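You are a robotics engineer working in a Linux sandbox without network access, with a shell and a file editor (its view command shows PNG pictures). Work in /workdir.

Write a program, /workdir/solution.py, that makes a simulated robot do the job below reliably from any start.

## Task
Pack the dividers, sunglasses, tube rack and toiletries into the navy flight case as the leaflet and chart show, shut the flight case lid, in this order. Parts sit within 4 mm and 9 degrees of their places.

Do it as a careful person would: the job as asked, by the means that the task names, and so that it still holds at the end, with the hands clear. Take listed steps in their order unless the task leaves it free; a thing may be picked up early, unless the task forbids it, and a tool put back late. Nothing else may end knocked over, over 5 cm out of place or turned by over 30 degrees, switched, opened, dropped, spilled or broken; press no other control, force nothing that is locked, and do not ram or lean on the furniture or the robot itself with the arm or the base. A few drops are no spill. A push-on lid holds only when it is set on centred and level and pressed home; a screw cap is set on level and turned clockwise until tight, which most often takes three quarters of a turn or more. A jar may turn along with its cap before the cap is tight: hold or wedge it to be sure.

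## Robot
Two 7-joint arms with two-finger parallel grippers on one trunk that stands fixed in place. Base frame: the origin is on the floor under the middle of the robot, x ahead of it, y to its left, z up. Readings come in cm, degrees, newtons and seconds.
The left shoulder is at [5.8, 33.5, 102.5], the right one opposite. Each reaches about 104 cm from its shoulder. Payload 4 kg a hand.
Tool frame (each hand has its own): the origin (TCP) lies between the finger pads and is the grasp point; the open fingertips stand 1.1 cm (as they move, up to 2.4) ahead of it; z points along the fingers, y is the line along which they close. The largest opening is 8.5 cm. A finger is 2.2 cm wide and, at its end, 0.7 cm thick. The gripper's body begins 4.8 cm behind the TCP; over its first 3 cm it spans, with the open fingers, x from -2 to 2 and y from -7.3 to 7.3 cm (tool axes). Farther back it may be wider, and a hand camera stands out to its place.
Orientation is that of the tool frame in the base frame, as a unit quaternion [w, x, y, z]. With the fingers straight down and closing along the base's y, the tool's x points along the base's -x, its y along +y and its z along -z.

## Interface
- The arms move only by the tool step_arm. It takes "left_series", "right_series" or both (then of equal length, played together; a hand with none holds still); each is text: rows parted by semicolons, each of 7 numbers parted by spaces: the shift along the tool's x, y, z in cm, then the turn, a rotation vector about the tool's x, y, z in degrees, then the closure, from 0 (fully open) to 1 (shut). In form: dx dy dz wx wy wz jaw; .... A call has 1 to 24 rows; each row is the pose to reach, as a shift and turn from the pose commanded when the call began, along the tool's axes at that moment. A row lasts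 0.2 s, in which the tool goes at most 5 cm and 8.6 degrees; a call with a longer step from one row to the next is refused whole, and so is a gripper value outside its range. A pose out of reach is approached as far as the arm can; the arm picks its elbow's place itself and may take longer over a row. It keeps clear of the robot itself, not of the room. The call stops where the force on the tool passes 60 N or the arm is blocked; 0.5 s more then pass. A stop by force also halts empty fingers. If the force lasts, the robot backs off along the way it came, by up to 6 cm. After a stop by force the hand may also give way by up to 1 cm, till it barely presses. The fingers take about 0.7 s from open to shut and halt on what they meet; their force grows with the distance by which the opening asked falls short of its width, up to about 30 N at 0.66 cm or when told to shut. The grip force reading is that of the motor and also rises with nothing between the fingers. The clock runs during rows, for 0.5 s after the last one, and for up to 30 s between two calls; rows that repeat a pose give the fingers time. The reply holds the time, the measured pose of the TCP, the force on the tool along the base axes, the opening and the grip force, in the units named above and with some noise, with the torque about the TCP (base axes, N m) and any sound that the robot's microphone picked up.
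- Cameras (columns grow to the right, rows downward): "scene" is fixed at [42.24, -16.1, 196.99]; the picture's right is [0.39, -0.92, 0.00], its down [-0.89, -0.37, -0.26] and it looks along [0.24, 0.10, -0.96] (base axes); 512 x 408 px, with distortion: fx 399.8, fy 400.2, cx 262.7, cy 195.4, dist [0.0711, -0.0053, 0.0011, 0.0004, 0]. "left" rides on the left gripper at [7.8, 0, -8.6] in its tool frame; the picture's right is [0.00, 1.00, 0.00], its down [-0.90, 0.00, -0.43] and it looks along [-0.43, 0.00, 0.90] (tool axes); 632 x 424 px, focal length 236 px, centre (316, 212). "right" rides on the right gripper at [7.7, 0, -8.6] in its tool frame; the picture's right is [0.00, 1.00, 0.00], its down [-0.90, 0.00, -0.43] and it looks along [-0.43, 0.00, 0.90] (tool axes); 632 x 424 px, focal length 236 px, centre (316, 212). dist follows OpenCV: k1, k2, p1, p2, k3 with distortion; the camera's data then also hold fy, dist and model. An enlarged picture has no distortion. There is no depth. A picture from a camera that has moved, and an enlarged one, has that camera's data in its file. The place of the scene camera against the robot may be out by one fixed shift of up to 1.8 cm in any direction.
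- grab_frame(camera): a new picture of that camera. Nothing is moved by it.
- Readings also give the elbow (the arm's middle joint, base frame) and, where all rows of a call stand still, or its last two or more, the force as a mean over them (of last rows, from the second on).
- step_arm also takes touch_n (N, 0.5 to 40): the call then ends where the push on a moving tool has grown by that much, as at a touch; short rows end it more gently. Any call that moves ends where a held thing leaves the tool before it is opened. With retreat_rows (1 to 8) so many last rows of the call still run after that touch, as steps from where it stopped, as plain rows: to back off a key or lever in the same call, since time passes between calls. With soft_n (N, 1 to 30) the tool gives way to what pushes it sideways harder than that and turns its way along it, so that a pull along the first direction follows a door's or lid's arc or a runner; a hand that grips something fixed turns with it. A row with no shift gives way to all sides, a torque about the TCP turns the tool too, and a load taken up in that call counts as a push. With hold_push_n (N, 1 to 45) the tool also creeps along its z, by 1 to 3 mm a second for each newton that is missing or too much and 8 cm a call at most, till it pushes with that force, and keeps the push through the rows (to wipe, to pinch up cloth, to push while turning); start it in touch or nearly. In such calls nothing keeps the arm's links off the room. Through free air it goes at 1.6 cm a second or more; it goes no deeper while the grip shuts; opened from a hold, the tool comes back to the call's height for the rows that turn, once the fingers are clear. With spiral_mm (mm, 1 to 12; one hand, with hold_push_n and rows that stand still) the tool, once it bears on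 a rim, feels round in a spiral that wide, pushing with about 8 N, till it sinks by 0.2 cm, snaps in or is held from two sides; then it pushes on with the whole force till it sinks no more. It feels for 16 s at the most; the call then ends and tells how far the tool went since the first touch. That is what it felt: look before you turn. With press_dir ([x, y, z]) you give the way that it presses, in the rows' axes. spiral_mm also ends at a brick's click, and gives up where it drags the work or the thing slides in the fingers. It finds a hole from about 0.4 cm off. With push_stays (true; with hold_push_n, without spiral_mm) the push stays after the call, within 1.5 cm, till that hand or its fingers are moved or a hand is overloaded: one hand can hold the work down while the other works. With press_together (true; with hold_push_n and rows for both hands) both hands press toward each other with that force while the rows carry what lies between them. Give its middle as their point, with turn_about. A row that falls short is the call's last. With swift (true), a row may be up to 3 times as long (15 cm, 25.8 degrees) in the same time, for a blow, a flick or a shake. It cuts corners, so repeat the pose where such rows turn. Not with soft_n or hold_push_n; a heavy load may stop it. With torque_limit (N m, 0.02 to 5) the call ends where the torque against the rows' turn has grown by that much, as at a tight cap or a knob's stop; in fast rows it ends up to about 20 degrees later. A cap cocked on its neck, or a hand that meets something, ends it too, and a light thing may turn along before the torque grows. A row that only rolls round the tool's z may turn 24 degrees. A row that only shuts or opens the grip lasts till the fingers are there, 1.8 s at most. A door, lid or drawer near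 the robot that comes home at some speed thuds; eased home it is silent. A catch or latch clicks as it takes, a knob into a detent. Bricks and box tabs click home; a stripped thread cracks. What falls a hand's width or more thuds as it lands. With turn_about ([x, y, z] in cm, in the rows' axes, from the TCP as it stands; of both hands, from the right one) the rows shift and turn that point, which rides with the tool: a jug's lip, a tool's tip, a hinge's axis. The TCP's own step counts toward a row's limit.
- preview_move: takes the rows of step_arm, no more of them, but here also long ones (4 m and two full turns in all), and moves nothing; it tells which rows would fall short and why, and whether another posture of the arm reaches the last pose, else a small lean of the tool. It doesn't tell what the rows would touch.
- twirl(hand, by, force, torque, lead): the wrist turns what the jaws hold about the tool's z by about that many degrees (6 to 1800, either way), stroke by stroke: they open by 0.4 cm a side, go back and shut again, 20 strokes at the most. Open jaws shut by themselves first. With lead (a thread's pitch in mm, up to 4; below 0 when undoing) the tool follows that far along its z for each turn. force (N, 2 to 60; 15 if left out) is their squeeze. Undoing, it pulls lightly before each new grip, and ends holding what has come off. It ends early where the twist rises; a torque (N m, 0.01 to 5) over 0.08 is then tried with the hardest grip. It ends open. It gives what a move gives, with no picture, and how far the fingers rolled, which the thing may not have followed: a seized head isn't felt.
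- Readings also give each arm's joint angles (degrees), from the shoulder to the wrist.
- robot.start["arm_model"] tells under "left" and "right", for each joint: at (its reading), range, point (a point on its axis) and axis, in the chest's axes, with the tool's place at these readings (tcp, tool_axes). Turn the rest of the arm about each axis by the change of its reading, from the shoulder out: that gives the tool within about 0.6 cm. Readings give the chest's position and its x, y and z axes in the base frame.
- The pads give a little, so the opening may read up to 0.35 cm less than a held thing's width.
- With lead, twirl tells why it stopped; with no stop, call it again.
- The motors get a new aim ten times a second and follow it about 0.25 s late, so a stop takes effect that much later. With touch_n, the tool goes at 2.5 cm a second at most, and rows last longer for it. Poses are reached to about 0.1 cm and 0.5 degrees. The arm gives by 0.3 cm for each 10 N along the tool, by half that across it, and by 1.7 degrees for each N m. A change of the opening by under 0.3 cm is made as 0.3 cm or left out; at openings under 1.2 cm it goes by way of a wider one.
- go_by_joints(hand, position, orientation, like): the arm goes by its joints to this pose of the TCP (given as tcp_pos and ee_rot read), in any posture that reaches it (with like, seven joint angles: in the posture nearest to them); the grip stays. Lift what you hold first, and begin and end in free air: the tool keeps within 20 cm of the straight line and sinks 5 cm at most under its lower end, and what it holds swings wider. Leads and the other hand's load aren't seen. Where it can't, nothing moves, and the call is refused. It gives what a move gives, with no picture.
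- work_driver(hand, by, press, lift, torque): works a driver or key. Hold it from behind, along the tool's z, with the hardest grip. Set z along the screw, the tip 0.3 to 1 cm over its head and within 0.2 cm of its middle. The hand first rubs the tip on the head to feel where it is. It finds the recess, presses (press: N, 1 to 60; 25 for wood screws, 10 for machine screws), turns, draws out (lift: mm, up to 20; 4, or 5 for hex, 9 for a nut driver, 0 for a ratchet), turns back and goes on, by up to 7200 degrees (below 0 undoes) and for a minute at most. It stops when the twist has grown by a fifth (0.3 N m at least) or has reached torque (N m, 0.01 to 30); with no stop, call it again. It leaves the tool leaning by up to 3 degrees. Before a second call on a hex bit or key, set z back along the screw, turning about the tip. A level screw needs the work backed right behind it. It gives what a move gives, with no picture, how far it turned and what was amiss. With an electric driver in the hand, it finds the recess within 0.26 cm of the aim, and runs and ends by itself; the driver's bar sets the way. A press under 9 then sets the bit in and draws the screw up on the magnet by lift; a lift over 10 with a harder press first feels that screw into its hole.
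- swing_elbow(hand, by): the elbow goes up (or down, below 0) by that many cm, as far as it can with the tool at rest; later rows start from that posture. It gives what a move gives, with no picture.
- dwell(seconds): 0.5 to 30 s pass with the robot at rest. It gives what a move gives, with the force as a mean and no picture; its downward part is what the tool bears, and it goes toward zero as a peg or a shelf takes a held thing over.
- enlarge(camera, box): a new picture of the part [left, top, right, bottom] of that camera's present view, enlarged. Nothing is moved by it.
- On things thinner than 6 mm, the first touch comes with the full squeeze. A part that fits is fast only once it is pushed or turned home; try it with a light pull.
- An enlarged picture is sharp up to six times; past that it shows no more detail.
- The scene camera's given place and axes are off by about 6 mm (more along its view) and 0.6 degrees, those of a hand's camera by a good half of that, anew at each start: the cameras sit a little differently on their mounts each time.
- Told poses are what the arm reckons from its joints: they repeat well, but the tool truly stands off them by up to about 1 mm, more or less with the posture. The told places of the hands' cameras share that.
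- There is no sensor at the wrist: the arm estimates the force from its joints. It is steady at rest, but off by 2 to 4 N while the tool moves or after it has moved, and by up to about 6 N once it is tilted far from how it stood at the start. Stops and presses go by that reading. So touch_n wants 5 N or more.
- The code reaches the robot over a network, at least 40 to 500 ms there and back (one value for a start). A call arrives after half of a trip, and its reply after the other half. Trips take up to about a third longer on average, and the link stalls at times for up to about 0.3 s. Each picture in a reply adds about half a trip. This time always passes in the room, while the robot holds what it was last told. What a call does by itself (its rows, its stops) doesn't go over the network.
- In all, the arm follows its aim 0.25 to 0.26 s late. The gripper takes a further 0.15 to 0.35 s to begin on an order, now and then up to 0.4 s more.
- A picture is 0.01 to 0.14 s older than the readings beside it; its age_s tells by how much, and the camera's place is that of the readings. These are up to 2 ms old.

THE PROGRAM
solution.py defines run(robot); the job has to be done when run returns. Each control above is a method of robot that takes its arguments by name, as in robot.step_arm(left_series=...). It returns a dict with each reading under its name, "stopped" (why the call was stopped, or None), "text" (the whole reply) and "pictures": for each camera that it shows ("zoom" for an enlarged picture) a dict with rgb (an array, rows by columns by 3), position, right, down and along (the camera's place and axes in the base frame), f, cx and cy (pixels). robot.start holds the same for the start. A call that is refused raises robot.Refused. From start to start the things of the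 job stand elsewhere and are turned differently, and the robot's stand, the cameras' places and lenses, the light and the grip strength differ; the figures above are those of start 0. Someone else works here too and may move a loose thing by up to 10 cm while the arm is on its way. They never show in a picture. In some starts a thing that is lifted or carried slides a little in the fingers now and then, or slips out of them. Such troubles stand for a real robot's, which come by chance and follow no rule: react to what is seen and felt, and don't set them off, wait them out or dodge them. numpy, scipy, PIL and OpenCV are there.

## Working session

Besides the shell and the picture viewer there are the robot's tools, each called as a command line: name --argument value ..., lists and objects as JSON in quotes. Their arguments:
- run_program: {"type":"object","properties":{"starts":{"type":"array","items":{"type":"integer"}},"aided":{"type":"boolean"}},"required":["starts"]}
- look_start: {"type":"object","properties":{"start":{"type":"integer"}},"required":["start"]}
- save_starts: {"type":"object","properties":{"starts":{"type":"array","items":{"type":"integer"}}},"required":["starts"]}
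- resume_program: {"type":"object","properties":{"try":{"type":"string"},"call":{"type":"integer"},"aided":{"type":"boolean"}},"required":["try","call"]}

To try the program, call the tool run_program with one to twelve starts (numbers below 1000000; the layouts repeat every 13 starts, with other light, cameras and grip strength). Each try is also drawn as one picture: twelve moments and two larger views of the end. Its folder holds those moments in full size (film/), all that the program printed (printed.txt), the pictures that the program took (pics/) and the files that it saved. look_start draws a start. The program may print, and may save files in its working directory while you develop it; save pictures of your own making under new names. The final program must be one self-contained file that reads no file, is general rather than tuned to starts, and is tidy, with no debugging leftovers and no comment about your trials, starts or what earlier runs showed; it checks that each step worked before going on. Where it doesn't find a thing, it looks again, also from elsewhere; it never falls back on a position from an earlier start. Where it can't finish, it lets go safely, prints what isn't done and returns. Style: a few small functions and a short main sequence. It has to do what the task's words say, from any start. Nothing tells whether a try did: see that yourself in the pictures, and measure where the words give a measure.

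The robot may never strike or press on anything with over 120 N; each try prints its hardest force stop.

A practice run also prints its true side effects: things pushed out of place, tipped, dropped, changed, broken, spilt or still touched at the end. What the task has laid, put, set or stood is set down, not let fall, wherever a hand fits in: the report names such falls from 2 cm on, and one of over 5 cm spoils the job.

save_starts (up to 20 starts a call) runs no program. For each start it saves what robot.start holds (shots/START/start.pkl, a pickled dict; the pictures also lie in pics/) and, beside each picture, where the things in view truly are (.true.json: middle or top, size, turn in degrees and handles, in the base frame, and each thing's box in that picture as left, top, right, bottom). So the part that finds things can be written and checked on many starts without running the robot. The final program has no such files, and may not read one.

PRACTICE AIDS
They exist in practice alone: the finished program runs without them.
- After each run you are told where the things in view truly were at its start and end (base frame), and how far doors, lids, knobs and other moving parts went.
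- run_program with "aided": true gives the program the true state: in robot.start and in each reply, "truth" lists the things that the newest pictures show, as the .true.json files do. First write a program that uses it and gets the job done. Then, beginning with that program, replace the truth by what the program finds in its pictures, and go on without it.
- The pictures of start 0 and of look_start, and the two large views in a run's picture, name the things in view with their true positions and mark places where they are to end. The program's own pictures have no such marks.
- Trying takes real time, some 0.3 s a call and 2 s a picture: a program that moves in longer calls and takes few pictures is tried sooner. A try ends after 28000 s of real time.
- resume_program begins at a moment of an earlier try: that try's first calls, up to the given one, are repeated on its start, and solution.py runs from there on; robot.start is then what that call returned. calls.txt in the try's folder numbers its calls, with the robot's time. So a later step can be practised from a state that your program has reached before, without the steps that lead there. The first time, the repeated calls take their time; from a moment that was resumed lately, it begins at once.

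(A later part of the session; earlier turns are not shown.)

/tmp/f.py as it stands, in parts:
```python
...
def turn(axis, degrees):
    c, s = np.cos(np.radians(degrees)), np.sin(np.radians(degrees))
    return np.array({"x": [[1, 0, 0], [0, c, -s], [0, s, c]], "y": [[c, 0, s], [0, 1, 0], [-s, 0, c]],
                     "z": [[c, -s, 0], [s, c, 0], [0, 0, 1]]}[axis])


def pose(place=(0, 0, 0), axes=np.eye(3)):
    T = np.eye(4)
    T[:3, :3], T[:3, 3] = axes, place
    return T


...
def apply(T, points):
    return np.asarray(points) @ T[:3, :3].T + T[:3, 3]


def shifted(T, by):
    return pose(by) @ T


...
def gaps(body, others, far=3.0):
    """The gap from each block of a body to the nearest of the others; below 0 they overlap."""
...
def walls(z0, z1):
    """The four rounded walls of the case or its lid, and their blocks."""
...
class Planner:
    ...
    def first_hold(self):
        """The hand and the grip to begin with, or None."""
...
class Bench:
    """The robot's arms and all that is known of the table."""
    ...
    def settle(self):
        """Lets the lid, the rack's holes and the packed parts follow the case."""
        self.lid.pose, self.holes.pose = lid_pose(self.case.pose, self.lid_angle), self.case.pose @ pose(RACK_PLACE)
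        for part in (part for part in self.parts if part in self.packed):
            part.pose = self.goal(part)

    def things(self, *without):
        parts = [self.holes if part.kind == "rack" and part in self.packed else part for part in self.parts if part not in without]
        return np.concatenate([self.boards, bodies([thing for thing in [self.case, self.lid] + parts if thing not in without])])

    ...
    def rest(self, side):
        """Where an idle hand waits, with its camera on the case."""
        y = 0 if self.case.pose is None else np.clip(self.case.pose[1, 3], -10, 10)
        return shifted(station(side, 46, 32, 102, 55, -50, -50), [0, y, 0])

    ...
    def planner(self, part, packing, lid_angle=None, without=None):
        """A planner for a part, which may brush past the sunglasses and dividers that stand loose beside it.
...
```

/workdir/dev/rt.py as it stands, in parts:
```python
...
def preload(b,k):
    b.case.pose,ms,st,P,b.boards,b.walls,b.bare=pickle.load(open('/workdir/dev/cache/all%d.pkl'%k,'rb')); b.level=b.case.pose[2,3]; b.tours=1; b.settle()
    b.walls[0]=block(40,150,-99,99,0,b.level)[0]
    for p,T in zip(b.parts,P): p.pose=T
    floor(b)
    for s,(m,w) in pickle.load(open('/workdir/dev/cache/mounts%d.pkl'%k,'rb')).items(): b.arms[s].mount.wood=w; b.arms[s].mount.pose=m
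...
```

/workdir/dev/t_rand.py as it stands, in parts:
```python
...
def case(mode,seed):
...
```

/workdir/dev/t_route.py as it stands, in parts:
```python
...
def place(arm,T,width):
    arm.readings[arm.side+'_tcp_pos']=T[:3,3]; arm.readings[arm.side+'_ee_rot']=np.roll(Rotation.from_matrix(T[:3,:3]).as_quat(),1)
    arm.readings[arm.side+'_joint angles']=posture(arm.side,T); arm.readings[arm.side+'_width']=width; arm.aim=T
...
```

```bash
cd /workdir/dev; export OMP_NUM_THREADS=1 OPENBLAS_NUM_THREADS=1; cat > t_far.py <<'E'
"""t_far.py n case... : share of far poses for which there is a plan"""
from t_route import *
CASES=dict(lensup=(5,-90,1),lensdown=(5,90,1),sunup=(5,0,1),sundown=(5,180,1),divflat=(2,90,1),divup=(2,0,1),pot=(16,90,-1),tin=(17,90,-1),bottle=(12,90,-1),drops=(14,90,-1),tube=(9,84,-1),plug=(15,90,-1),plugup=(15,0,-1),plugdown=(15,180,-1),potdown=(16,180,-1),tubeup=(9,0,-1),rack=(6,0,-1))
def situation(name,rng,xs=(84,93)):
    i,roll,s=CASES[name]
    while True:
        k=int(rng.integers(13)); b=Bench(R); preload(b,k); b.packed=b.parts[:i]; b.settle(); p=b.parts[i]
        T=pose(axes=turn('z',rng.uniform(0,360))@turn('x',roll))@pose(-p.shape.centre); low=apply(T,p.shape.corners)[:,2].min()
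        p.pose=shifted(T,(rng.uniform(*xs),b.case.pose[1,3]+s*rng.uniform(17,42),b.level-low))
        if abs(p.pose[1,3])<50 and gaps(p.body,np.concatenate([b.things(p),b.walls[1:]])).min()>0.8:
            for side in SIDES: place(b.arms[side],b.rest(side),0)
            return k,b,p
def solvable(b,p):
    if h:=b.planner(p,True).first_hold(): return 'ok',h
    others=[o for o in b.to_pack if o is not p]; nearest=sorted(others,key=lambda o:gaps(p.body,o.body,30.).min())[:2]
    for angle,o in [(LID_AJAR,None)]+[(None,o) for o in nearest if gaps(p.body,o.body,30.).min()<8]:
        if h:=b.planner(p,False,angle,o).first_hold(): return 'clear',h
    return 'NO',None
if __name__=='__main__':
  for name in sys.argv[2:]:
    rng=np.random.default_rng(1); res=[]; t0=time.process_time(); bad=[]
    for n in range(int(sys.argv[1])):
        k,b,p=situation(name,rng); r,h=solvable(b,p); res.append(r)
        if r=='NO': bad.append('%d:%.0f,%.0f,%.0f'%(n,*apply(p.pose,p.shape.centre)[:2],np.degrees(np.arctan2(p.pose[1,0],p.pose[0,0]))%180))
    print(name,{r:res.count(r) for r in ('ok','clear','NO')},'%.0fs'%(time.process_time()-t0),*bad,flush=True)
E
timeout 570 python t_far.py 12 lensup lensdown pot bottle tube divflat sunup
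```

```text
lensup {'ok': 8, 'clear': 0, 'NO': 4} 131s 3:91,27,66 5:90,33,81 7:91,42,105 9:92,42,83
lensdown {'ok': 12, 'clear': 0, 'NO': 0} 103s
pot {'ok': 3, 'clear': 0, 'NO': 9} 35s 0:85,-36,162 3:87,-32,14 4:85,-12,163 6:93,-36,175 7:89,-24,81 8:89,-15,169 9:91,-17,44 10:89,-28,14 11:90,-28,22
bottle {'ok': 8, 'clear': 1, 'NO': 3} 14s 5:93,-36,175 9:90,-28,22 10:92,-15,94
tube {'ok': 9, 'clear': 0, 'NO': 3} 8s 4:93,-36,175 7:89,-28,14 8:90,-28,22
divflat {'ok': 0, 'clear': 0, 'NO': 12} 61s 0:85,46,162 1:88,43,112 2:91,26,4 3:91,27,66 4:90,47,132 5:91,42,105 6:87,43,145 7:91,33,103 8:89,16,63 9:90,43,107 10:85,45,151 11:85,30,44
sunup {'ok': 12, 'clear': 0, 'NO': 0} 53s
```

```bash
cd /workdir/dev; export OMP_NUM_THREADS=1 OPENBLAS_NUM_THREADS=1; sed -i "s/k,b,p=situation(name,rng); r,h/k,b,p=situation(name,rng,eval(os.environ.get('X','(84,93)'))); r,h/" t_far.py; X="(52,84)" timeout 575 python t_far.py 12 pot tin bottle tube divflat plug plugdown potdown lensup
```

```text
pot {'ok': 11, 'clear': 0, 'NO': 1} 55s 6:83,-36,175
tin {'ok': 12, 'clear': 0, 'NO': 0} 222s
bottle {'ok': 12, 'clear': 0, 'NO': 0} 18s
tube {'ok': 12, 'clear': 0, 'NO': 0} 15s
divflat {'ok': 10, 'clear': 0, 'NO': 2} 145s 0:83,46,175 2:83,41,162
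plug {'ok': 11, 'clear': 0, 'NO': 1} 28s 4:83,-36,175
plugdown {'ok': 12, 'clear': 0, 'NO': 0} 33s
```

```bash
cd /workdir/dev; export OMP_NUM_THREADS=1 OPENBLAS_NUM_THREADS=1; sed -n '/^def release/,/^def pick/p;/^def clear_way/,/^def pack/p' ../src/h_work.py; grep -n "release(" ../src/*.py *.py | cut -c1-120; tail -c 600 ../src/f_plan.py
```

```text
def release(arm):
    """Opens the fingers a little and draws them up off the load."""
    part, closing = arm.load, arm.tool[:3, 1]
    arm.load = None
    arm.set_jaws(eased(part, arm.width))
    arm.move(shifted(arm.aim, 2.5 * unit(UP - closing * closing[2])), 0.5)
    arm.move(lifted(arm.side, arm.aim, 4))


def hover(bench, arm, tool, heights):
    """The pose over a tool pose, at one of these heights, in which the hand and its load have room."""
    obstacles = bench.obstacles(arm)
    return max((lifted(arm.side, tool, height) for height in heights), key=lambda T: min(clearance(arm.side, T, arm.width, obstacles, arm.cargo), 1.0))


def pick(bench, part, packing):
def clear_way(bench, part):
    """Moves aside what keeps the hands from a part: the lid, or a part that is to be packed later."""
    others = [other for other in bench.to_pack if other is not part and other.pose is not None]
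    nearest = sorted(others, key=lambda other: gaps(part.body, other.body, 30.0).min())[:4]
    for angle, other in itertools.product((LID_OPEN, LID_AJAR, 0), [None] + nearest):
        swing = abs(angle - bench.lid_angle) > 10
        if not (swing and lid_lead(bench, angle)[0] < 0) and bench.planner(part, False, angle, other).first_hold():
            if swing:
                return swing_lid(bench, angle)
            if arm := other and pick(bench, other, False):
                return bring(bench, arm, False)
    raise Trouble(f"no hand gets at the {part.name}")


def pack(bench, part):
../src/h_work.py:110:def release(arm):
../src/h_work.py:191:                return release(arm)
../src/h_work.py:337:        release(arm)
ip, "here")[0] - least
            return (cost if cost == NEVER or self.pass_on(side, grip.square)[1] else NEVER), (side, grip)

        cost, hold = self.carry("here", "goal")
        if cost > DETOUR + 4:
            staged, at = self.stage(lambda at: self.carry("here", at)[0])
            cost, hold = (staged, self.carry("here", at)[1]) if staged < cost else (cost, hold)
        takes = [(PASSING + grip.cost + least, (side, grip, least)) for side in SIDES for grip, least in zip(self.grips, self.least(side, "here", True))]
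        return cheapest(takes, by_other_hand, cost, 0.8)[1] or hold
```

```bash
cd /workdir/src; wc -l *.py; cat e_arm.py
```

```text
   288 a_geometry.py
    10 b_colours.py
   207 b_shapes.py
   277 c_vision.py
   107 d_parts.py
   152 e_arm.py
   222 f_plan.py
   228 g_bench.py
   357 h_work.py
  1848 total
from d_parts import *
# ---------------------------------------------------------------- the arms

FRONT = 50.0


class Arm:
    """One arm with its camera. Its load is the part that it holds, and hold is that part's pose in the tool frame."""

    def __init__(self, robot, side, readings):
        self.robot, self.side, self.readings = robot, side, readings
        self.mount, self.aim = Placed(CAMERA), self.tool
        self.opening, self.load, self.hold = JAWS, None, None

    def read(self, name):
        return np.array(self.readings[f"{self.side}_{name}"], float)

    @property
    def tool(self):
        return pose(self.read("tcp_pos"), Rotation.from_quat(np.roll(self.read("ee_rot"), -1)).as_matrix())

    @property
    def width(self):
        return round(float(np.clip(self.read("width"), 0, JAWS)), 1)

    @property
    def cargo(self):
        """The load's body in the tool frame."""
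        return moved(self.hold, self.load.shape.body) if self.load else NOTHING

    @property
    def body(self):
        return np.concatenate([moved(self.tool, hand_body(self.width)), arm_chain(self.side, self.read("joint angles"))[1]])

    def drive(self, target, control, **arguments):
        """One call that is to end at a pose; tells whether it ran to its end, and minds the load."""
        self.readings.update(getattr(self.robot, control)(**arguments))
        stop = self.readings["stopped"] or ""
        note('   stop',stop[:110]) if stop else 0
        self.aim = self.tool if stop or (apart(self.tool, target) > [0.6, 3]).any() else between(target, self.tool, 4)[0]
        if part := self.load:
            part.pose = self.tool @ self.hold
            if "left the tool" in stop or self.read("width") < 0.08:
                self.readings.update(self.robot.dwell(seconds=1.0))
                note('   width',self.read("width"))
                if self.read("width") < 0.08:
                    self.load = part.pose = None
                raise Trouble(f"the {part.name} slipped in the fingers")
        return not stop

    def play(self, poses, **options):
        """Goes through these poses; tells whether nothing stopped it."""
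        for first in range(0, len(poses), 24):
            some = poses[first:first + 24]
            steps = [offset(np.eye(4), inv(self.aim) @ T) for T in some]
            rows = ";".join(" ".join(f"{value:.3f}" for value in (*step, 1 - self.opening / JAWS)) for step in steps)
            if not self.drive(some[-1], "step_arm", **{f"{self.side}_series": rows}, **options):
                return False
        return True

    def move(self, target, stride=1.5, **options):
        """Goes straight to a pose; tells whether nothing stopped it."""
        count = int(max(apart(self.aim, target) / [stride, min(3 * stride, 6)])) + 1
        return self.play(between(self.aim, target, count), **options)

    def feel(self, target, stride=0.4):
        """Goes gently to a pose or till it touches, making sure of a touch; gives the way that is left."""
        if not self.move(target, stride, touch_n=6) and apart(self.tool, target)[0] > 0.6:
            self.move(nudged(self.aim, np.r_[0.4 * unit(self.aim[:3, 3] - target[:3, 3]), 0, 0, 0]))
            self.move(target, min(stride, 0.2), touch_n=8)
        return apart(self.tool, target)[0]

    def set_jaws(self, opening):
        self.opening = float(np.clip(opening, 0, JAWS))
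        self.play([self.aim])

    def swing(self, start, end):
        """The postures, some 3 cm apart, by which the joints go from one to another."""
        return np.linspace(start, end, 2 + int(abs(end - start) @ [1.2, 1.2, 1, 1, 0.7, 0.7, 0.5] / 3))

    def detours(self, target, start, end):
        """Tool poses by which a way may lead; with a load, also many low ones that go round things."""
        near = [via for T in (self.tool, target)
                for via in (lifted(self.side, T, 5), lifted(self.side, T, 12), backed(T, 10), shifted(T, (-12, 0, 4)), shifted(T, (-5, 0, 9)))]
        shares, steps = (np.linspace(0, 1, 5), itertools.product((-9, -4.5, 0, 5), (-2, 0, 2.5, 5, 9))) if self.load else ([0.5], [(0, 0), (0, 4), (0, 9)])
        line = [pose((self.tool + share * (target - self.tool))[:3, 3], arm_chain(self.side, start + share * (end - start))[0][:3, :3]) for share in shares]
        return near + [lifted(self.side, shifted(T, (x, 0, 0)), z) for x, z in steps for T in line]

    def route(self, target, obstacles, waypoints):
        """The postures that lead to a tool pose by a short way that is well clear of the obstacles, and keeps a load low over the table."""
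        start, end, body = self.read("joint angles"), posture(self.side, target), np.concatenate([hand_body(self.width), self.cargo])
        if end is None:
            raise Trouble(f"the {self.side} arm cannot reach there")

        def gap(tool, forearm):
            return gaps(np.concatenate([moved(tool, body), forearm]), obstacles).min()

        def risk(joints):
            tool, forearm = arm_chain(self.side, joints)
            if (have := gap(tool, forearm)) >= 1.5:
                return 0
            wanted = min(1.5, *(room - 0.3 * abs(room) - 0.05 + apart(tool, T) @ [0.08, 0.015] for T, room in ends))
            return NEVER if have < min(wanted, 0.2) else 600 * max(wanted - have, 0) ** 2

        def leg_risk(a, b):
            total, way = 0, self.swing(postures[a], postures[b])
            for joints in np.concatenate([way[first::5] for first in (2, 4, 1, 3, 0)]):
                if (total := total + risk(joints)) == NEVER:
                    break
            return total

        ends = [(chain[0], gap(*chain)) for chain in (arm_chain(self.side, start), arm_chain(self.side, end))]
        vias = [posture(self.side, T) for T in waypoints + self.detours(target, start, end)]
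        postures = np.array([start] + [q for q in vias if q is not None and risk(q) < NEVER] + [end])
        x, _, z = np.array([arm_chain(self.side, q)[0][:3, 3] for q in postures]).T
        peril = np.ones(len(postures))
        if self.load:
            peril += 0.5 * np.maximum(z - min(z[0], z[-1]), 0) + 0.5 * np.maximum(FRONT + self.load.shape.corners[:, 2].max() - x, 0)
        path = shortest_path((abs(postures[:, None] - postures).max(2) + 25) * (peril[:, None] + peril) / 2, leg_risk)
        if path is None:
            raise Trouble(f"the {self.side} arm finds no clear way")
        return postures[path]

    def travel(self, target, obstacles, waypoints):
        """Goes by the joints to a tool pose in free air, and comes to rest there."""
        route = self.route(target, obstacles, waypoints)
        legs = [q for a, b in zip(route, route[1:]) for q in np.linspace(a, b, 2 + int(abs(b - a).max() / 60))[1:]]
        for joints in legs:
            T = target if joints is legs[-1] else arm_chain(self.side, joints)[0]
            orientation = np.roll(Rotation.from_matrix(T[:3, :3]).as_quat(), 1).tolist()
            try:
                ran = self.drive(T, "go_by_joints", hand=self.side, position=T[:3, 3].tolist(), orientation=orientation, like=joints.tolist())
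            except self.robot.Refused:
                note('   refused',self.read("joint angles"),joints)
                ran = self.play([arm_chain(self.side, q)[0] for q in self.swing(self.read("joint angles"), joints)])
            if not ran:
                raise Trouble(f"the {self.side} arm was stopped on its way")
        self.drive(target, "dwell", seconds=1.0)

    def pictures(self, boxes, others):
        """Views of these parts of the camera's field, all from one stand."""
        stand, hands = Placed(self.tool), np.concatenate([self.body[:14], others])
        shots = [self.robot.enlarge(camera=self.side, box=[float(edge) for edge in box])["pictures"]["zoom"] for box in boxes]
        return [View(shot, stand, self.mount, hands) for shot in shots]

    def frame(self, points):
        """The part of the camera's field that holds these points."""
        local = apply(inv(self.tool @ self.mount.pose), points)
        pixels = np.clip(local[:, :2] / np.maximum(local[:, 2:], 1) * FOCAL + FIELD / 2, 0, FIELD)
        half = FIELD / 2 * np.clip(((np.ptp(pixels, axis=0) + 16) / FIELD).max(), 1 / 6, 1)
        middle = np.clip((pixels.min(0) + pixels.max(0)) / 2, half, FIELD - half)
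        return np.r_[middle - half, middle + half]
```

```bash
cd /workdir/src; cat h_work.py
```

```text
from g_bench import *
# ---------------------------------------------------------------- handling

TAB, TAB_WIDTH = (-11.0, 0, 0.75), 4.3


def stands(views, trusted=None):
    """Springs for the places that the views were taken from; the two arms agree only within a millimetre or two."""
    return {placed: spring for view in views if view.mount is not trusted for placed, spring in springs(view.stand, [0.08] * 6).items()}


def inspect(bench, part, holder, trusted=None):
    """Views of a part, and the springs for a fit to them; with a holder, they also show its place there and correct the holder's pose."""
    points = outline(part)
    if holder:
        points = np.vstack([points, outline(part, bench.goal(part)) * [1, 1, 0] + (bench.level + INSERT) * UP])
    views = bench.look(np.vstack([points + [1.2, 1.2, 0], points - [1.2, 1.2, 0]]))
    free = stands(views, trusted)
    if holder:
        free |= springs(holder, [0.2, 0.2, 0.1 if holder is bench.holes else 0.03, 0.01, 0.01, 0.5])
        before=holder.pose
        quality, length = fit([holder], views, free, COARSE, bench.things(holder))[holder]
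        note('   holder',quality,length,offset(before,holder.pose)[[0,1,2,5]],DEBUG('holder',[holder],views,bench.things(holder)) if quality<.25 else '') if quality<.4 or apart(before,holder.pose)[0]>.2 else 0
        if quality < 0.2 and length > 12:
            raise Trouble(f"the place for the {part.name} is not where it was")
    return views, free


def best_guess(bench, part, guesses, views, leeway, schedules, frame=None, also={}):
    """(quality, pose) of the best fit from any of the guesses, by any of the schedules of reaches."""
    return max((best_fits(part.shape, [(1, T) for T in guesses], views, bench.things(part), leeway, 999, 0, frame, also, reaches)[0]
                for reaches in schedules), key=lambda result: result[0])


def right_way_round(bench, part, views, free):
    """Of the poses in which a part would fill the same room, the one that the views bear out best."""
    def score(T):
        quality, T = best_guess(bench, part, [T], views, SNUG, [FINE], None, free)
        return quality + (0.5 * lettering(Placed(T, part.shape), views, bench.things(part)) if part.kind == "pot" else 0), T

    turns = Rotation.create_group("O" if part.kind == "plug" else "D2").as_matrix()
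    as_thought, best = score(part.pose), max((score(turned(part.pose, part.shape.centre, axes)) for axes in turns), key=lambda result: result[0])
    note('   way round',as_thought[0],best[0],apart(part.pose,best[1]))
    return best[1] if best[0] > as_thought[0] + (0.02 if part.pose[2, 2] > 0.95 else 0.005) else part.pose


def confirm(bench, part):
    """Looks whether a resting part is where it is thought to be, or has sunk into its place from there, and corrects its pose."""
    holder, guesses, leeway, schedules = bench.holder(part), [part.pose], [0.4, 0.4, 0.15, 1.5, 1.5, 5], [FINE, COARSE[1:]]
    inside = part.error(bench.goal(part))[0] < 1.5
    before=part.pose
    views, free = inspect(bench, part, holder if inside else None)
    if inside:
        seat, free = min(bench.goal(part) @ part.twins, key=lambda T: apart(T, part.pose)[1]), {}
        guesses = [part.pose, seat] if part.long else [pose(seat[:3, 3], part.pose[:3, :3])]
        leeway, schedules = (leeway, schedules) if part.long else ([0.06, 0.06, 0.1, 1.5, 1.5, 3], [FINE])
    elif part.pose[2, 2] < 0.9:
        leeway = [0.3] * 3 + [3] * 3
    quality, part.pose = best_guess(bench, part, guesses, views, leeway, schedules, None, free)
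    note('  confirm',quality,part.error(before),DEBUG('confirm',[part],views,bench.things(part)))
    if quality < WELL_SEEN[part.kind] * (0.5 if inside else 0.75):
        part.pose = None
        raise Trouble(f"the {part.name} is not where it was")
    if part.tumbled and (not inside or part.kind in ("plug", "pot")):
        part.pose = right_way_round(bench, part, views, free)


def find_hold(bench, arm, views, guesses):
    """Searches the views for the load, which may have slid or swung between the pads; tells whether it is there."""
    part, tool, pads, wanted = arm.load, arm.tool, (fingertip(arm.width) - 0.9) * UP, WELL_SEEN[arm.load.kind]
    free = stands(views, arm.mount)
    quality, part.pose = best_guess(bench, part, [tool @ hold for hold in guesses], views, part.play, [FINE, COARSE][:1 + part.long], tool, free)
    if quality < wanted:
        swings = [raised(turned(tool, pads, turn("y", angle)) @ hold, -slide)
                  for hold in guesses for angle in (0, 7, -7, 15, -15, 25, -25, 38, -38, 50, -50) for slide in (0, 0.8, 1.6)]
        other, T = best_guess(bench, part, swings, views, part.play * [4, 2.5, 4, 1.7, 3.3, 1.7], [COARSE[1:]], tool, free)
        note('   search',quality,other,offset(arm.hold,inv(tool)@T)) if other>quality+0.06 else 0
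        if other > max(quality + 0.08, 0.8 * wanted):
            quality, part.pose = other, T
    return quality > 0.4 * wanted


def measure(bench, arm, holder=None, guesses=()):
    """Measures how the load sits in the hand, with further guesses if that is in doubt, and where its holder is."""
    part, tool, things = arm.load, arm.tool, [arm.load] + [holder] * bool(holder)
    views, free = inspect(bench, part, holder, arm.mount)
    if not find_hold(bench, arm, views, [arm.hold, *guesses]):
        note(DEBUG('lost',things,views,bench.things(*things)))
        raise Trouble(f"the {part.name} is not to be seen in the hand")
    seen = fit(things, views, free | springs(part, part.play, tool), FINE, bench.things(*things))
    note('  measure',np.array([seen[t][0] for t in things]),'hold',offset(arm.hold,inv(tool)@part.pose),DEBUG('measure',things,views,bench.things(*things)))
    arm.hold = inv(tool) @ part.pose


def grasp(arm, start, tool, width):
    """Goes in from a start and shuts the fingers; tells whether they met the width, else opens them and backs off."""
    opening = arm.opening
    arm.move(start)
    if arm.feel(tool) < 0.6:
        arm.set_jaws(0)
        note('  gripped',arm.read('width'),'of',width,arm.read('gripper_force'),arm.read('wrist_force'))
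        if max(0.2, 0.6 * width - 0.3) < arm.read("width") < width + 0.7:
            return True
        arm.set_jaws(opening)
    note('  MISSED',offset(tool,arm.tool)[:3])
    arm.move(start, 1.0)
    return False


def release(arm):
    """Opens the fingers a little and draws them up off the load."""
    part, closing = arm.load, arm.tool[:3, 1]
    arm.load = None
    arm.set_jaws(eased(part, arm.width))
    arm.move(shifted(arm.aim, 2.5 * unit(UP - closing * closing[2])), 0.5)
    arm.move(lifted(arm.side, arm.aim, 4))


def hover(bench, arm, tool, heights):
    """The pose over a tool pose, at one of these heights, in which the hand and its load have room."""
    obstacles = bench.obstacles(arm)
    return max((lifted(arm.side, tool, height) for height in heights), key=lambda T: min(clearance(arm.side, T, arm.width, obstacles, arm.cargo), 1.0))


def pick(bench, part, packing):
    """Takes a part with the hand that suits it best; gives that arm, or None if no hand gets at it."""
    for _ in range(4):
        planner, planned = bench.planner(part, packing), part.pose
        hold = planner.first_hold()
        if hold is None:
            return None
        (side, grip), (start, tool, opening) = hold, planner.take(*hold, "here")[1]
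        note(part.name,side,'at',apply(planned,part.shape.centre),'grip',grip.tool[:3,3],grip.width,grip.cost,ang(tool),'cost',planner.take(*hold,'here')[0],opening)
        arm = bench.arms[side]
        bench.park(bench.arms[OTHER[side]])
        if arm.opening > opening:
            arm.set_jaws(opening)
        bench.travel(arm, start)
        arm.set_jaws(opening)
        confirm(bench, part)
        if (part.error(planned) > [0.5, 6]).any():
            continue
        change = part.pose @ inv(planned)
        step = np.r_[apply(change, tool[:3, 3]) - tool[:3, 3], 0, 0, rotvec(change[:3, :3])[2] * bool(part.twin)]
        if grasp(arm, nudged(tool, step) @ inv(tool) @ start, nudged(tool, step), grip.width):
            square = inv(grip.square.tool)
            arm.load, arm.hold = part, square if part.kind == "divider" else inv(grip.tool)
            arm.move(hover(bench, arm, arm.aim, (3, 4.5, 6)), 0.6)
            measure(bench, arm, guesses=between(arm.hold, square, round(apart(arm.hold, square)[1] / 4)))
            return arm
        part.misses += [grip.tool[:3, 3]] * 2
    raise Trouble(f"the fingers do not get hold of the {part.name}")


def lower(arm, end, depth, wiggle, spiral):
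    """Lowers the load by a depth to a tool pose, circling a little or feeling round for the way in; gives the height that is left."""
    arm.move(raised(end, depth))
    if wiggle:
        arm.play([shifted(end, turn("z", 45 * k) @ [wiggle, 0, depth - 0.1 - 0.04 * k]) for k in range(24)], touch_n=6)
    arm.feel(end, 0.16)
    note('  down',offset(end,arm.tool)[:3],arm.read('wrist_force'))
    if spiral and offset(end, arm.tool)[2] > 0.55 and stretch(arm.side, arm.tool) < 72:
        arm.play([arm.aim] * 4, hold_push_n=8, spiral_mm=3, press_dir=(-UP @ arm.tool[:3, :3]).tolist())
        note('  spiral',offset(end,arm.tool)[:3])
    return offset(end, arm.tool)[2]


def put(bench, arm, tool, holder, wiggle):
    """Sets the load on the table or into its holder, and lets it go there; if it does not go home, lifts it again."""
    part, planned, base = arm.load, arm.hold, holder or Placed(np.eye(4))
    place, entry = inv(base.pose) @ tool @ planned, ENTRY[part.kind] if holder else 0.5
    beyond = 0.2 * ((tool @ planned)[2, 3] < (bench.goal(part)[2, 3] if holder else bench.level) + 0.15)

    def over(height):
        return raised(base.pose @ place, height) @ inv(arm.hold)

    def as_planned():
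        measure(bench, arm, holder)
        return (part.error(arm.tool @ planned) < [0.6, 6]).all() and put_cost(arm.side, over(0), arm.width, bench.walls, entry) < NEVER

    note('  put',ang(tool),*(('ease',offset(part.place,place)[2]) if holder else ('stage',tool[:3,3])),'gap',clearance(arm.side,tool,arm.width+.5,bench.obstacles(arm)),'reach',stretch(arm.side,tool))
    bench.travel(arm, hover(bench, arm, tool, entry + np.array([2.5, 5, 8])))
    if not as_planned():
        return
    arm.move(over(entry + 0.4), 1.0)
    if as_planned() and lower(arm, over(-beyond), entry + 0.3 + beyond, wiggle, holder and part.kind in ("bottle", "plug", "pot")) < 0.35 + beyond:
        with suppress(Trouble):
            if holder:
                measure(bench, arm, holder)
            if (apart(over(0), arm.tool) < [0.5, 7]).all():
                return release(arm)
    note('  CAUGHT',offset(over(0),arm.tool))
    part.failures.append(tool[:3, 3])
    if arm.load:
        arm.move(raised(arm.aim, max(offset(arm.aim, over(entry + 0.4))[2], 0)), 0.5)
        arm.move(lifted(arm.side, arm.aim, 2.5), 0.5)
        measure(bench, arm)


def hand_over(bench, giver, grip, meeting):
    """Passes the load to the other hand; gives that arm."""
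    part, taker = giver.load, bench.arms[OTHER[giver.side]]
    note('  hand over',grip.tool[:3,3],grip.width,ang(meeting@inv(giver.hold)),ang(meeting@grip.tool))
    bench.travel(giver, meeting @ inv(giver.hold))
    measure(bench, giver)
    taker.set_jaws(grip.width + 2.0)
    bench.travel(taker, backed(part.pose @ grip.tool, STAND_OFF))
    measure(bench, giver)
    if not grasp(taker, backed(part.pose @ grip.tool, STAND_OFF), part.pose @ grip.tool, grip.width):
        raise Trouble(f"the {taker.side} hand missed the {part.name}")
    giver.load, taker.load, taker.hold = None, part, inv(grip.tool)
    giver.set_jaws(giver.width + 1.0)
    giver.move(backed(giver.aim, STAND_OFF), 1.0)
    bench.park(giver)
    measure(bench, taker)
    return taker


def bring(bench, arm, packing):
    """Brings the load to its place or, if it is to be taken afresh or only moved aside, onto the bare table."""
    part = arm.load
    for wiggle in [0.1 * (part.kind == "rack")] * 2 + [0.12, 0.2, 0.12, 0.25]:
        planner, grip = bench.planner(part, packing), Grip(inv(arm.hold), arm.width)
        cost, where = planner.deliver(arm.side, grip)
        passing = planner.pass_on(arm.side, grip)[1] if cost > PASSING + 2 else None
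        if passing:
            arm = hand_over(bench, arm, *passing)
        elif cost < NEVER:
            put(bench, arm, planner.put(arm.side, grip, where)[1], bench.holder(part) if where == "goal" else None, wiggle)
        if not arm.load:
            if part.pose is None:
                raise Trouble(f"the {part.name} slipped out of the fingers")
            return confirm(bench, part)
    raise Trouble(f"the {part.name} cannot be set down in its place")


def lid_arc(bench, angle, tilt):
    """The tool's poses on the lid's tab, from where the lid stands to an angle."""
    case, angles = bench.case.pose, np.linspace(bench.lid_angle, angle, 6 + int(abs(angle - bench.lid_angle) / 2.5))
    return [backed(pose(apply(lid_pose(case, a), TAB), case[:3, :3] @ tool_axes(np.interp(a, [0, LID_OPEN], [50, tilt]), 0, 0)),
                   fingertip(TAB_WIDTH) - 0.5) for a in angles]


def lid_lead(bench, angle):
    """(room, side, tilt) for the free hand that has the most room to lead the lid to an angle."""
    def room(side, tilt):
        arc, obstacles = lid_arc(bench, angle, tilt), np.concatenate([bench.walls, bench.things(bench.lid, bench.case)])
        return min(1.5, *(clearance(side, T, 6.0, obstacles) for T in arc[::2] + [arc[-1], backed(arc[0], STAND_OFF)])) - 0.002 * tilt

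    return max((room(side, tilt), side, tilt) for side in SIDES for tilt in (38, 48, 58) if not bench.arms[side].load)


def swing_lid(bench, angle):
    """Leads the lid by its tab to an angle; looks whether it stays there, and whether the case has slid along."""
    _, side, tilt = lid_lead(bench, angle)
    note('lid to',angle,side,tilt,_)
    arm, arc = bench.arms[side], lid_arc(bench, angle, tilt)
    bench.park(bench.arms[OTHER[side]])
    bench.travel(arm, backed(arc[0], STAND_OFF))
    arm.set_jaws(6.0)
    if not grasp(arm, backed(arc[0], STAND_OFF), arc[0], TAB_WIDTH):
        raise Trouble("the fingers missed the lid's tab")
    if angle > bench.lid_angle:
        arm.set_jaws(arm.read("width") - 0.15)  # a light pinch lets the tab turn, so that the case is not dragged along
        note('  eased',arm.read('width'),arm.read('gripper_force'))
    if arm.play(arc[1:-2]):
        arm.move(arc[-1], 0.2, touch_n=8)
    note('  lid end',offset(arc[-1],arm.tool),arm.read('wrist_force'))
    arm.set_jaws(6.0)
    arm.move(backed(arm.aim, STAND_OFF), 1.0)
    bench.lid_angle = angle
    bench.settle()
    bench.park(arm)
    views = bench.look(np.vstack([outline(bench.lid), outline(bench.case)]))
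    if angle:
        before=bench.case.pose
        slid = [bench.case.pose @ pose((way, 0, 0)) for way in (0, 1.3, 2.6)]
        bench.case.pose = best_guess(bench, bench.case, slid, views, [0.5, 0.5, 0.001, 0.01, 0.01, 1], [COARSE])[1]
        note('  case',offset(before,bench.case.pose))
    if not bench.find_lid(views) or abs(bench.lid_angle - angle) > (6 if angle else 1.5):
        raise Trouble("the lid is not where it was led")


def clear_way(bench, part):
    """Moves aside what keeps the hands from a part: the lid, or a part that is to be packed later."""
    others = [other for other in bench.to_pack if other is not part and other.pose is not None]
    nearest = sorted(others, key=lambda other: gaps(part.body, other.body, 30.0).min())[:4]
    for angle, other in itertools.product((LID_OPEN, LID_AJAR, 0), [None] + nearest):
        swing = abs(angle - bench.lid_angle) > 10
        if not (swing and lid_lead(bench, angle)[0] < 0) and bench.planner(part, False, angle, other).first_hold():
            if swing:
                return swing_lid(bench, angle)
            if arm := other and pick(bench, other, False):
                return bring(bench, arm, False)
    raise Trouble(f"no hand gets at the {part.name}")


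def pack(bench, part):
    """Handles a part till it is seen in its place."""
    if part.pose is None:
        if bench.tours % 2 == 0:
            swing_lid(bench, LID_AJAR if bench.lid_angle > 80 else LID_OPEN)
        raise Trouble(f"the {part.name} is not to be seen")
    for attempt in range(7):
        distance, angle = part.error(bench.goal(part))
        note('  is off by',distance,angle) if distance<3 else 0
        if distance < 0.34 and angle < 7.5:
            break
        if arm := pick(bench, part, bench.lid_angle > 90):
            if bench.lid_angle < 90:
                swing_lid(bench, LID_OPEN)
            bring(bench, arm, True)
            part.failures += [(bench.goal(part) @ twin @ inv(arm.hold))[:3, 3] for twin in part.twins[:2] if attempt]
        elif distance < 0.5 and bench.lid_angle > 90:
            print(f"Not done: setting the {part.name} straight, as no hand gets at it in its place.")
            break
        else:
            clear_way(bench, part)
    else:
        raise Trouble(f"the {part.name} does not come to sit in its place")
    bench.packed.append(part)
    bench.settle()


def let_go(bench, arm):
    """Lowers the load as it is, onto the nearest clear place on the table, and opens the fingers."""
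    part, corners = arm.load, outline(arm.load)
    middle, low = corners.mean(0), corners[:, 2].min()
    spots = sorted([middle] + [stage[:3, 3] for stage in bench.stages(part)], key=lambda spot: np.linalg.norm(spot - middle))
    downs = [shifted(arm.tool, [*(spot - middle)[:2], bench.level + 1.5 - low]) for spot in spots]
    down = max(downs, key=lambda T: min(clearance(arm.side, T, arm.width, bench.obstacles(arm), arm.cargo), 0.8))
    with suppress(Trouble):
        if apart(arm.tool, down)[0] > 4:
            bench.travel(arm, hover(bench, arm, down, (2, 4)))
    if arm.load:
        arm.feel(raised(arm.aim, bench.level - 1 - outline(part)[:, 2].min()))
        release(arm)


def run(robot):
    bench = Bench(robot)
    for _ in range(12):
        try:
            bench.survey()
            if not bench.to_pack:
                if bench.lid_angle > 1.5:
                    swing_lid(bench, 0)
                return print("The case is packed and its lid is shut.")
            for part in bench.to_pack:
                pack(bench, part)
        except (Trouble, robot.Refused) as trouble:
            print(f"Looking again: {trouble}.")
            for arm in bench.arms.values():
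                with suppress(Trouble, robot.Refused):
                    if arm.load:
                        let_go(bench, arm)
    print("Not done: " + "".join(f"packing the {part.name}, " for part in bench.to_pack) + "shutting the lid.")
```

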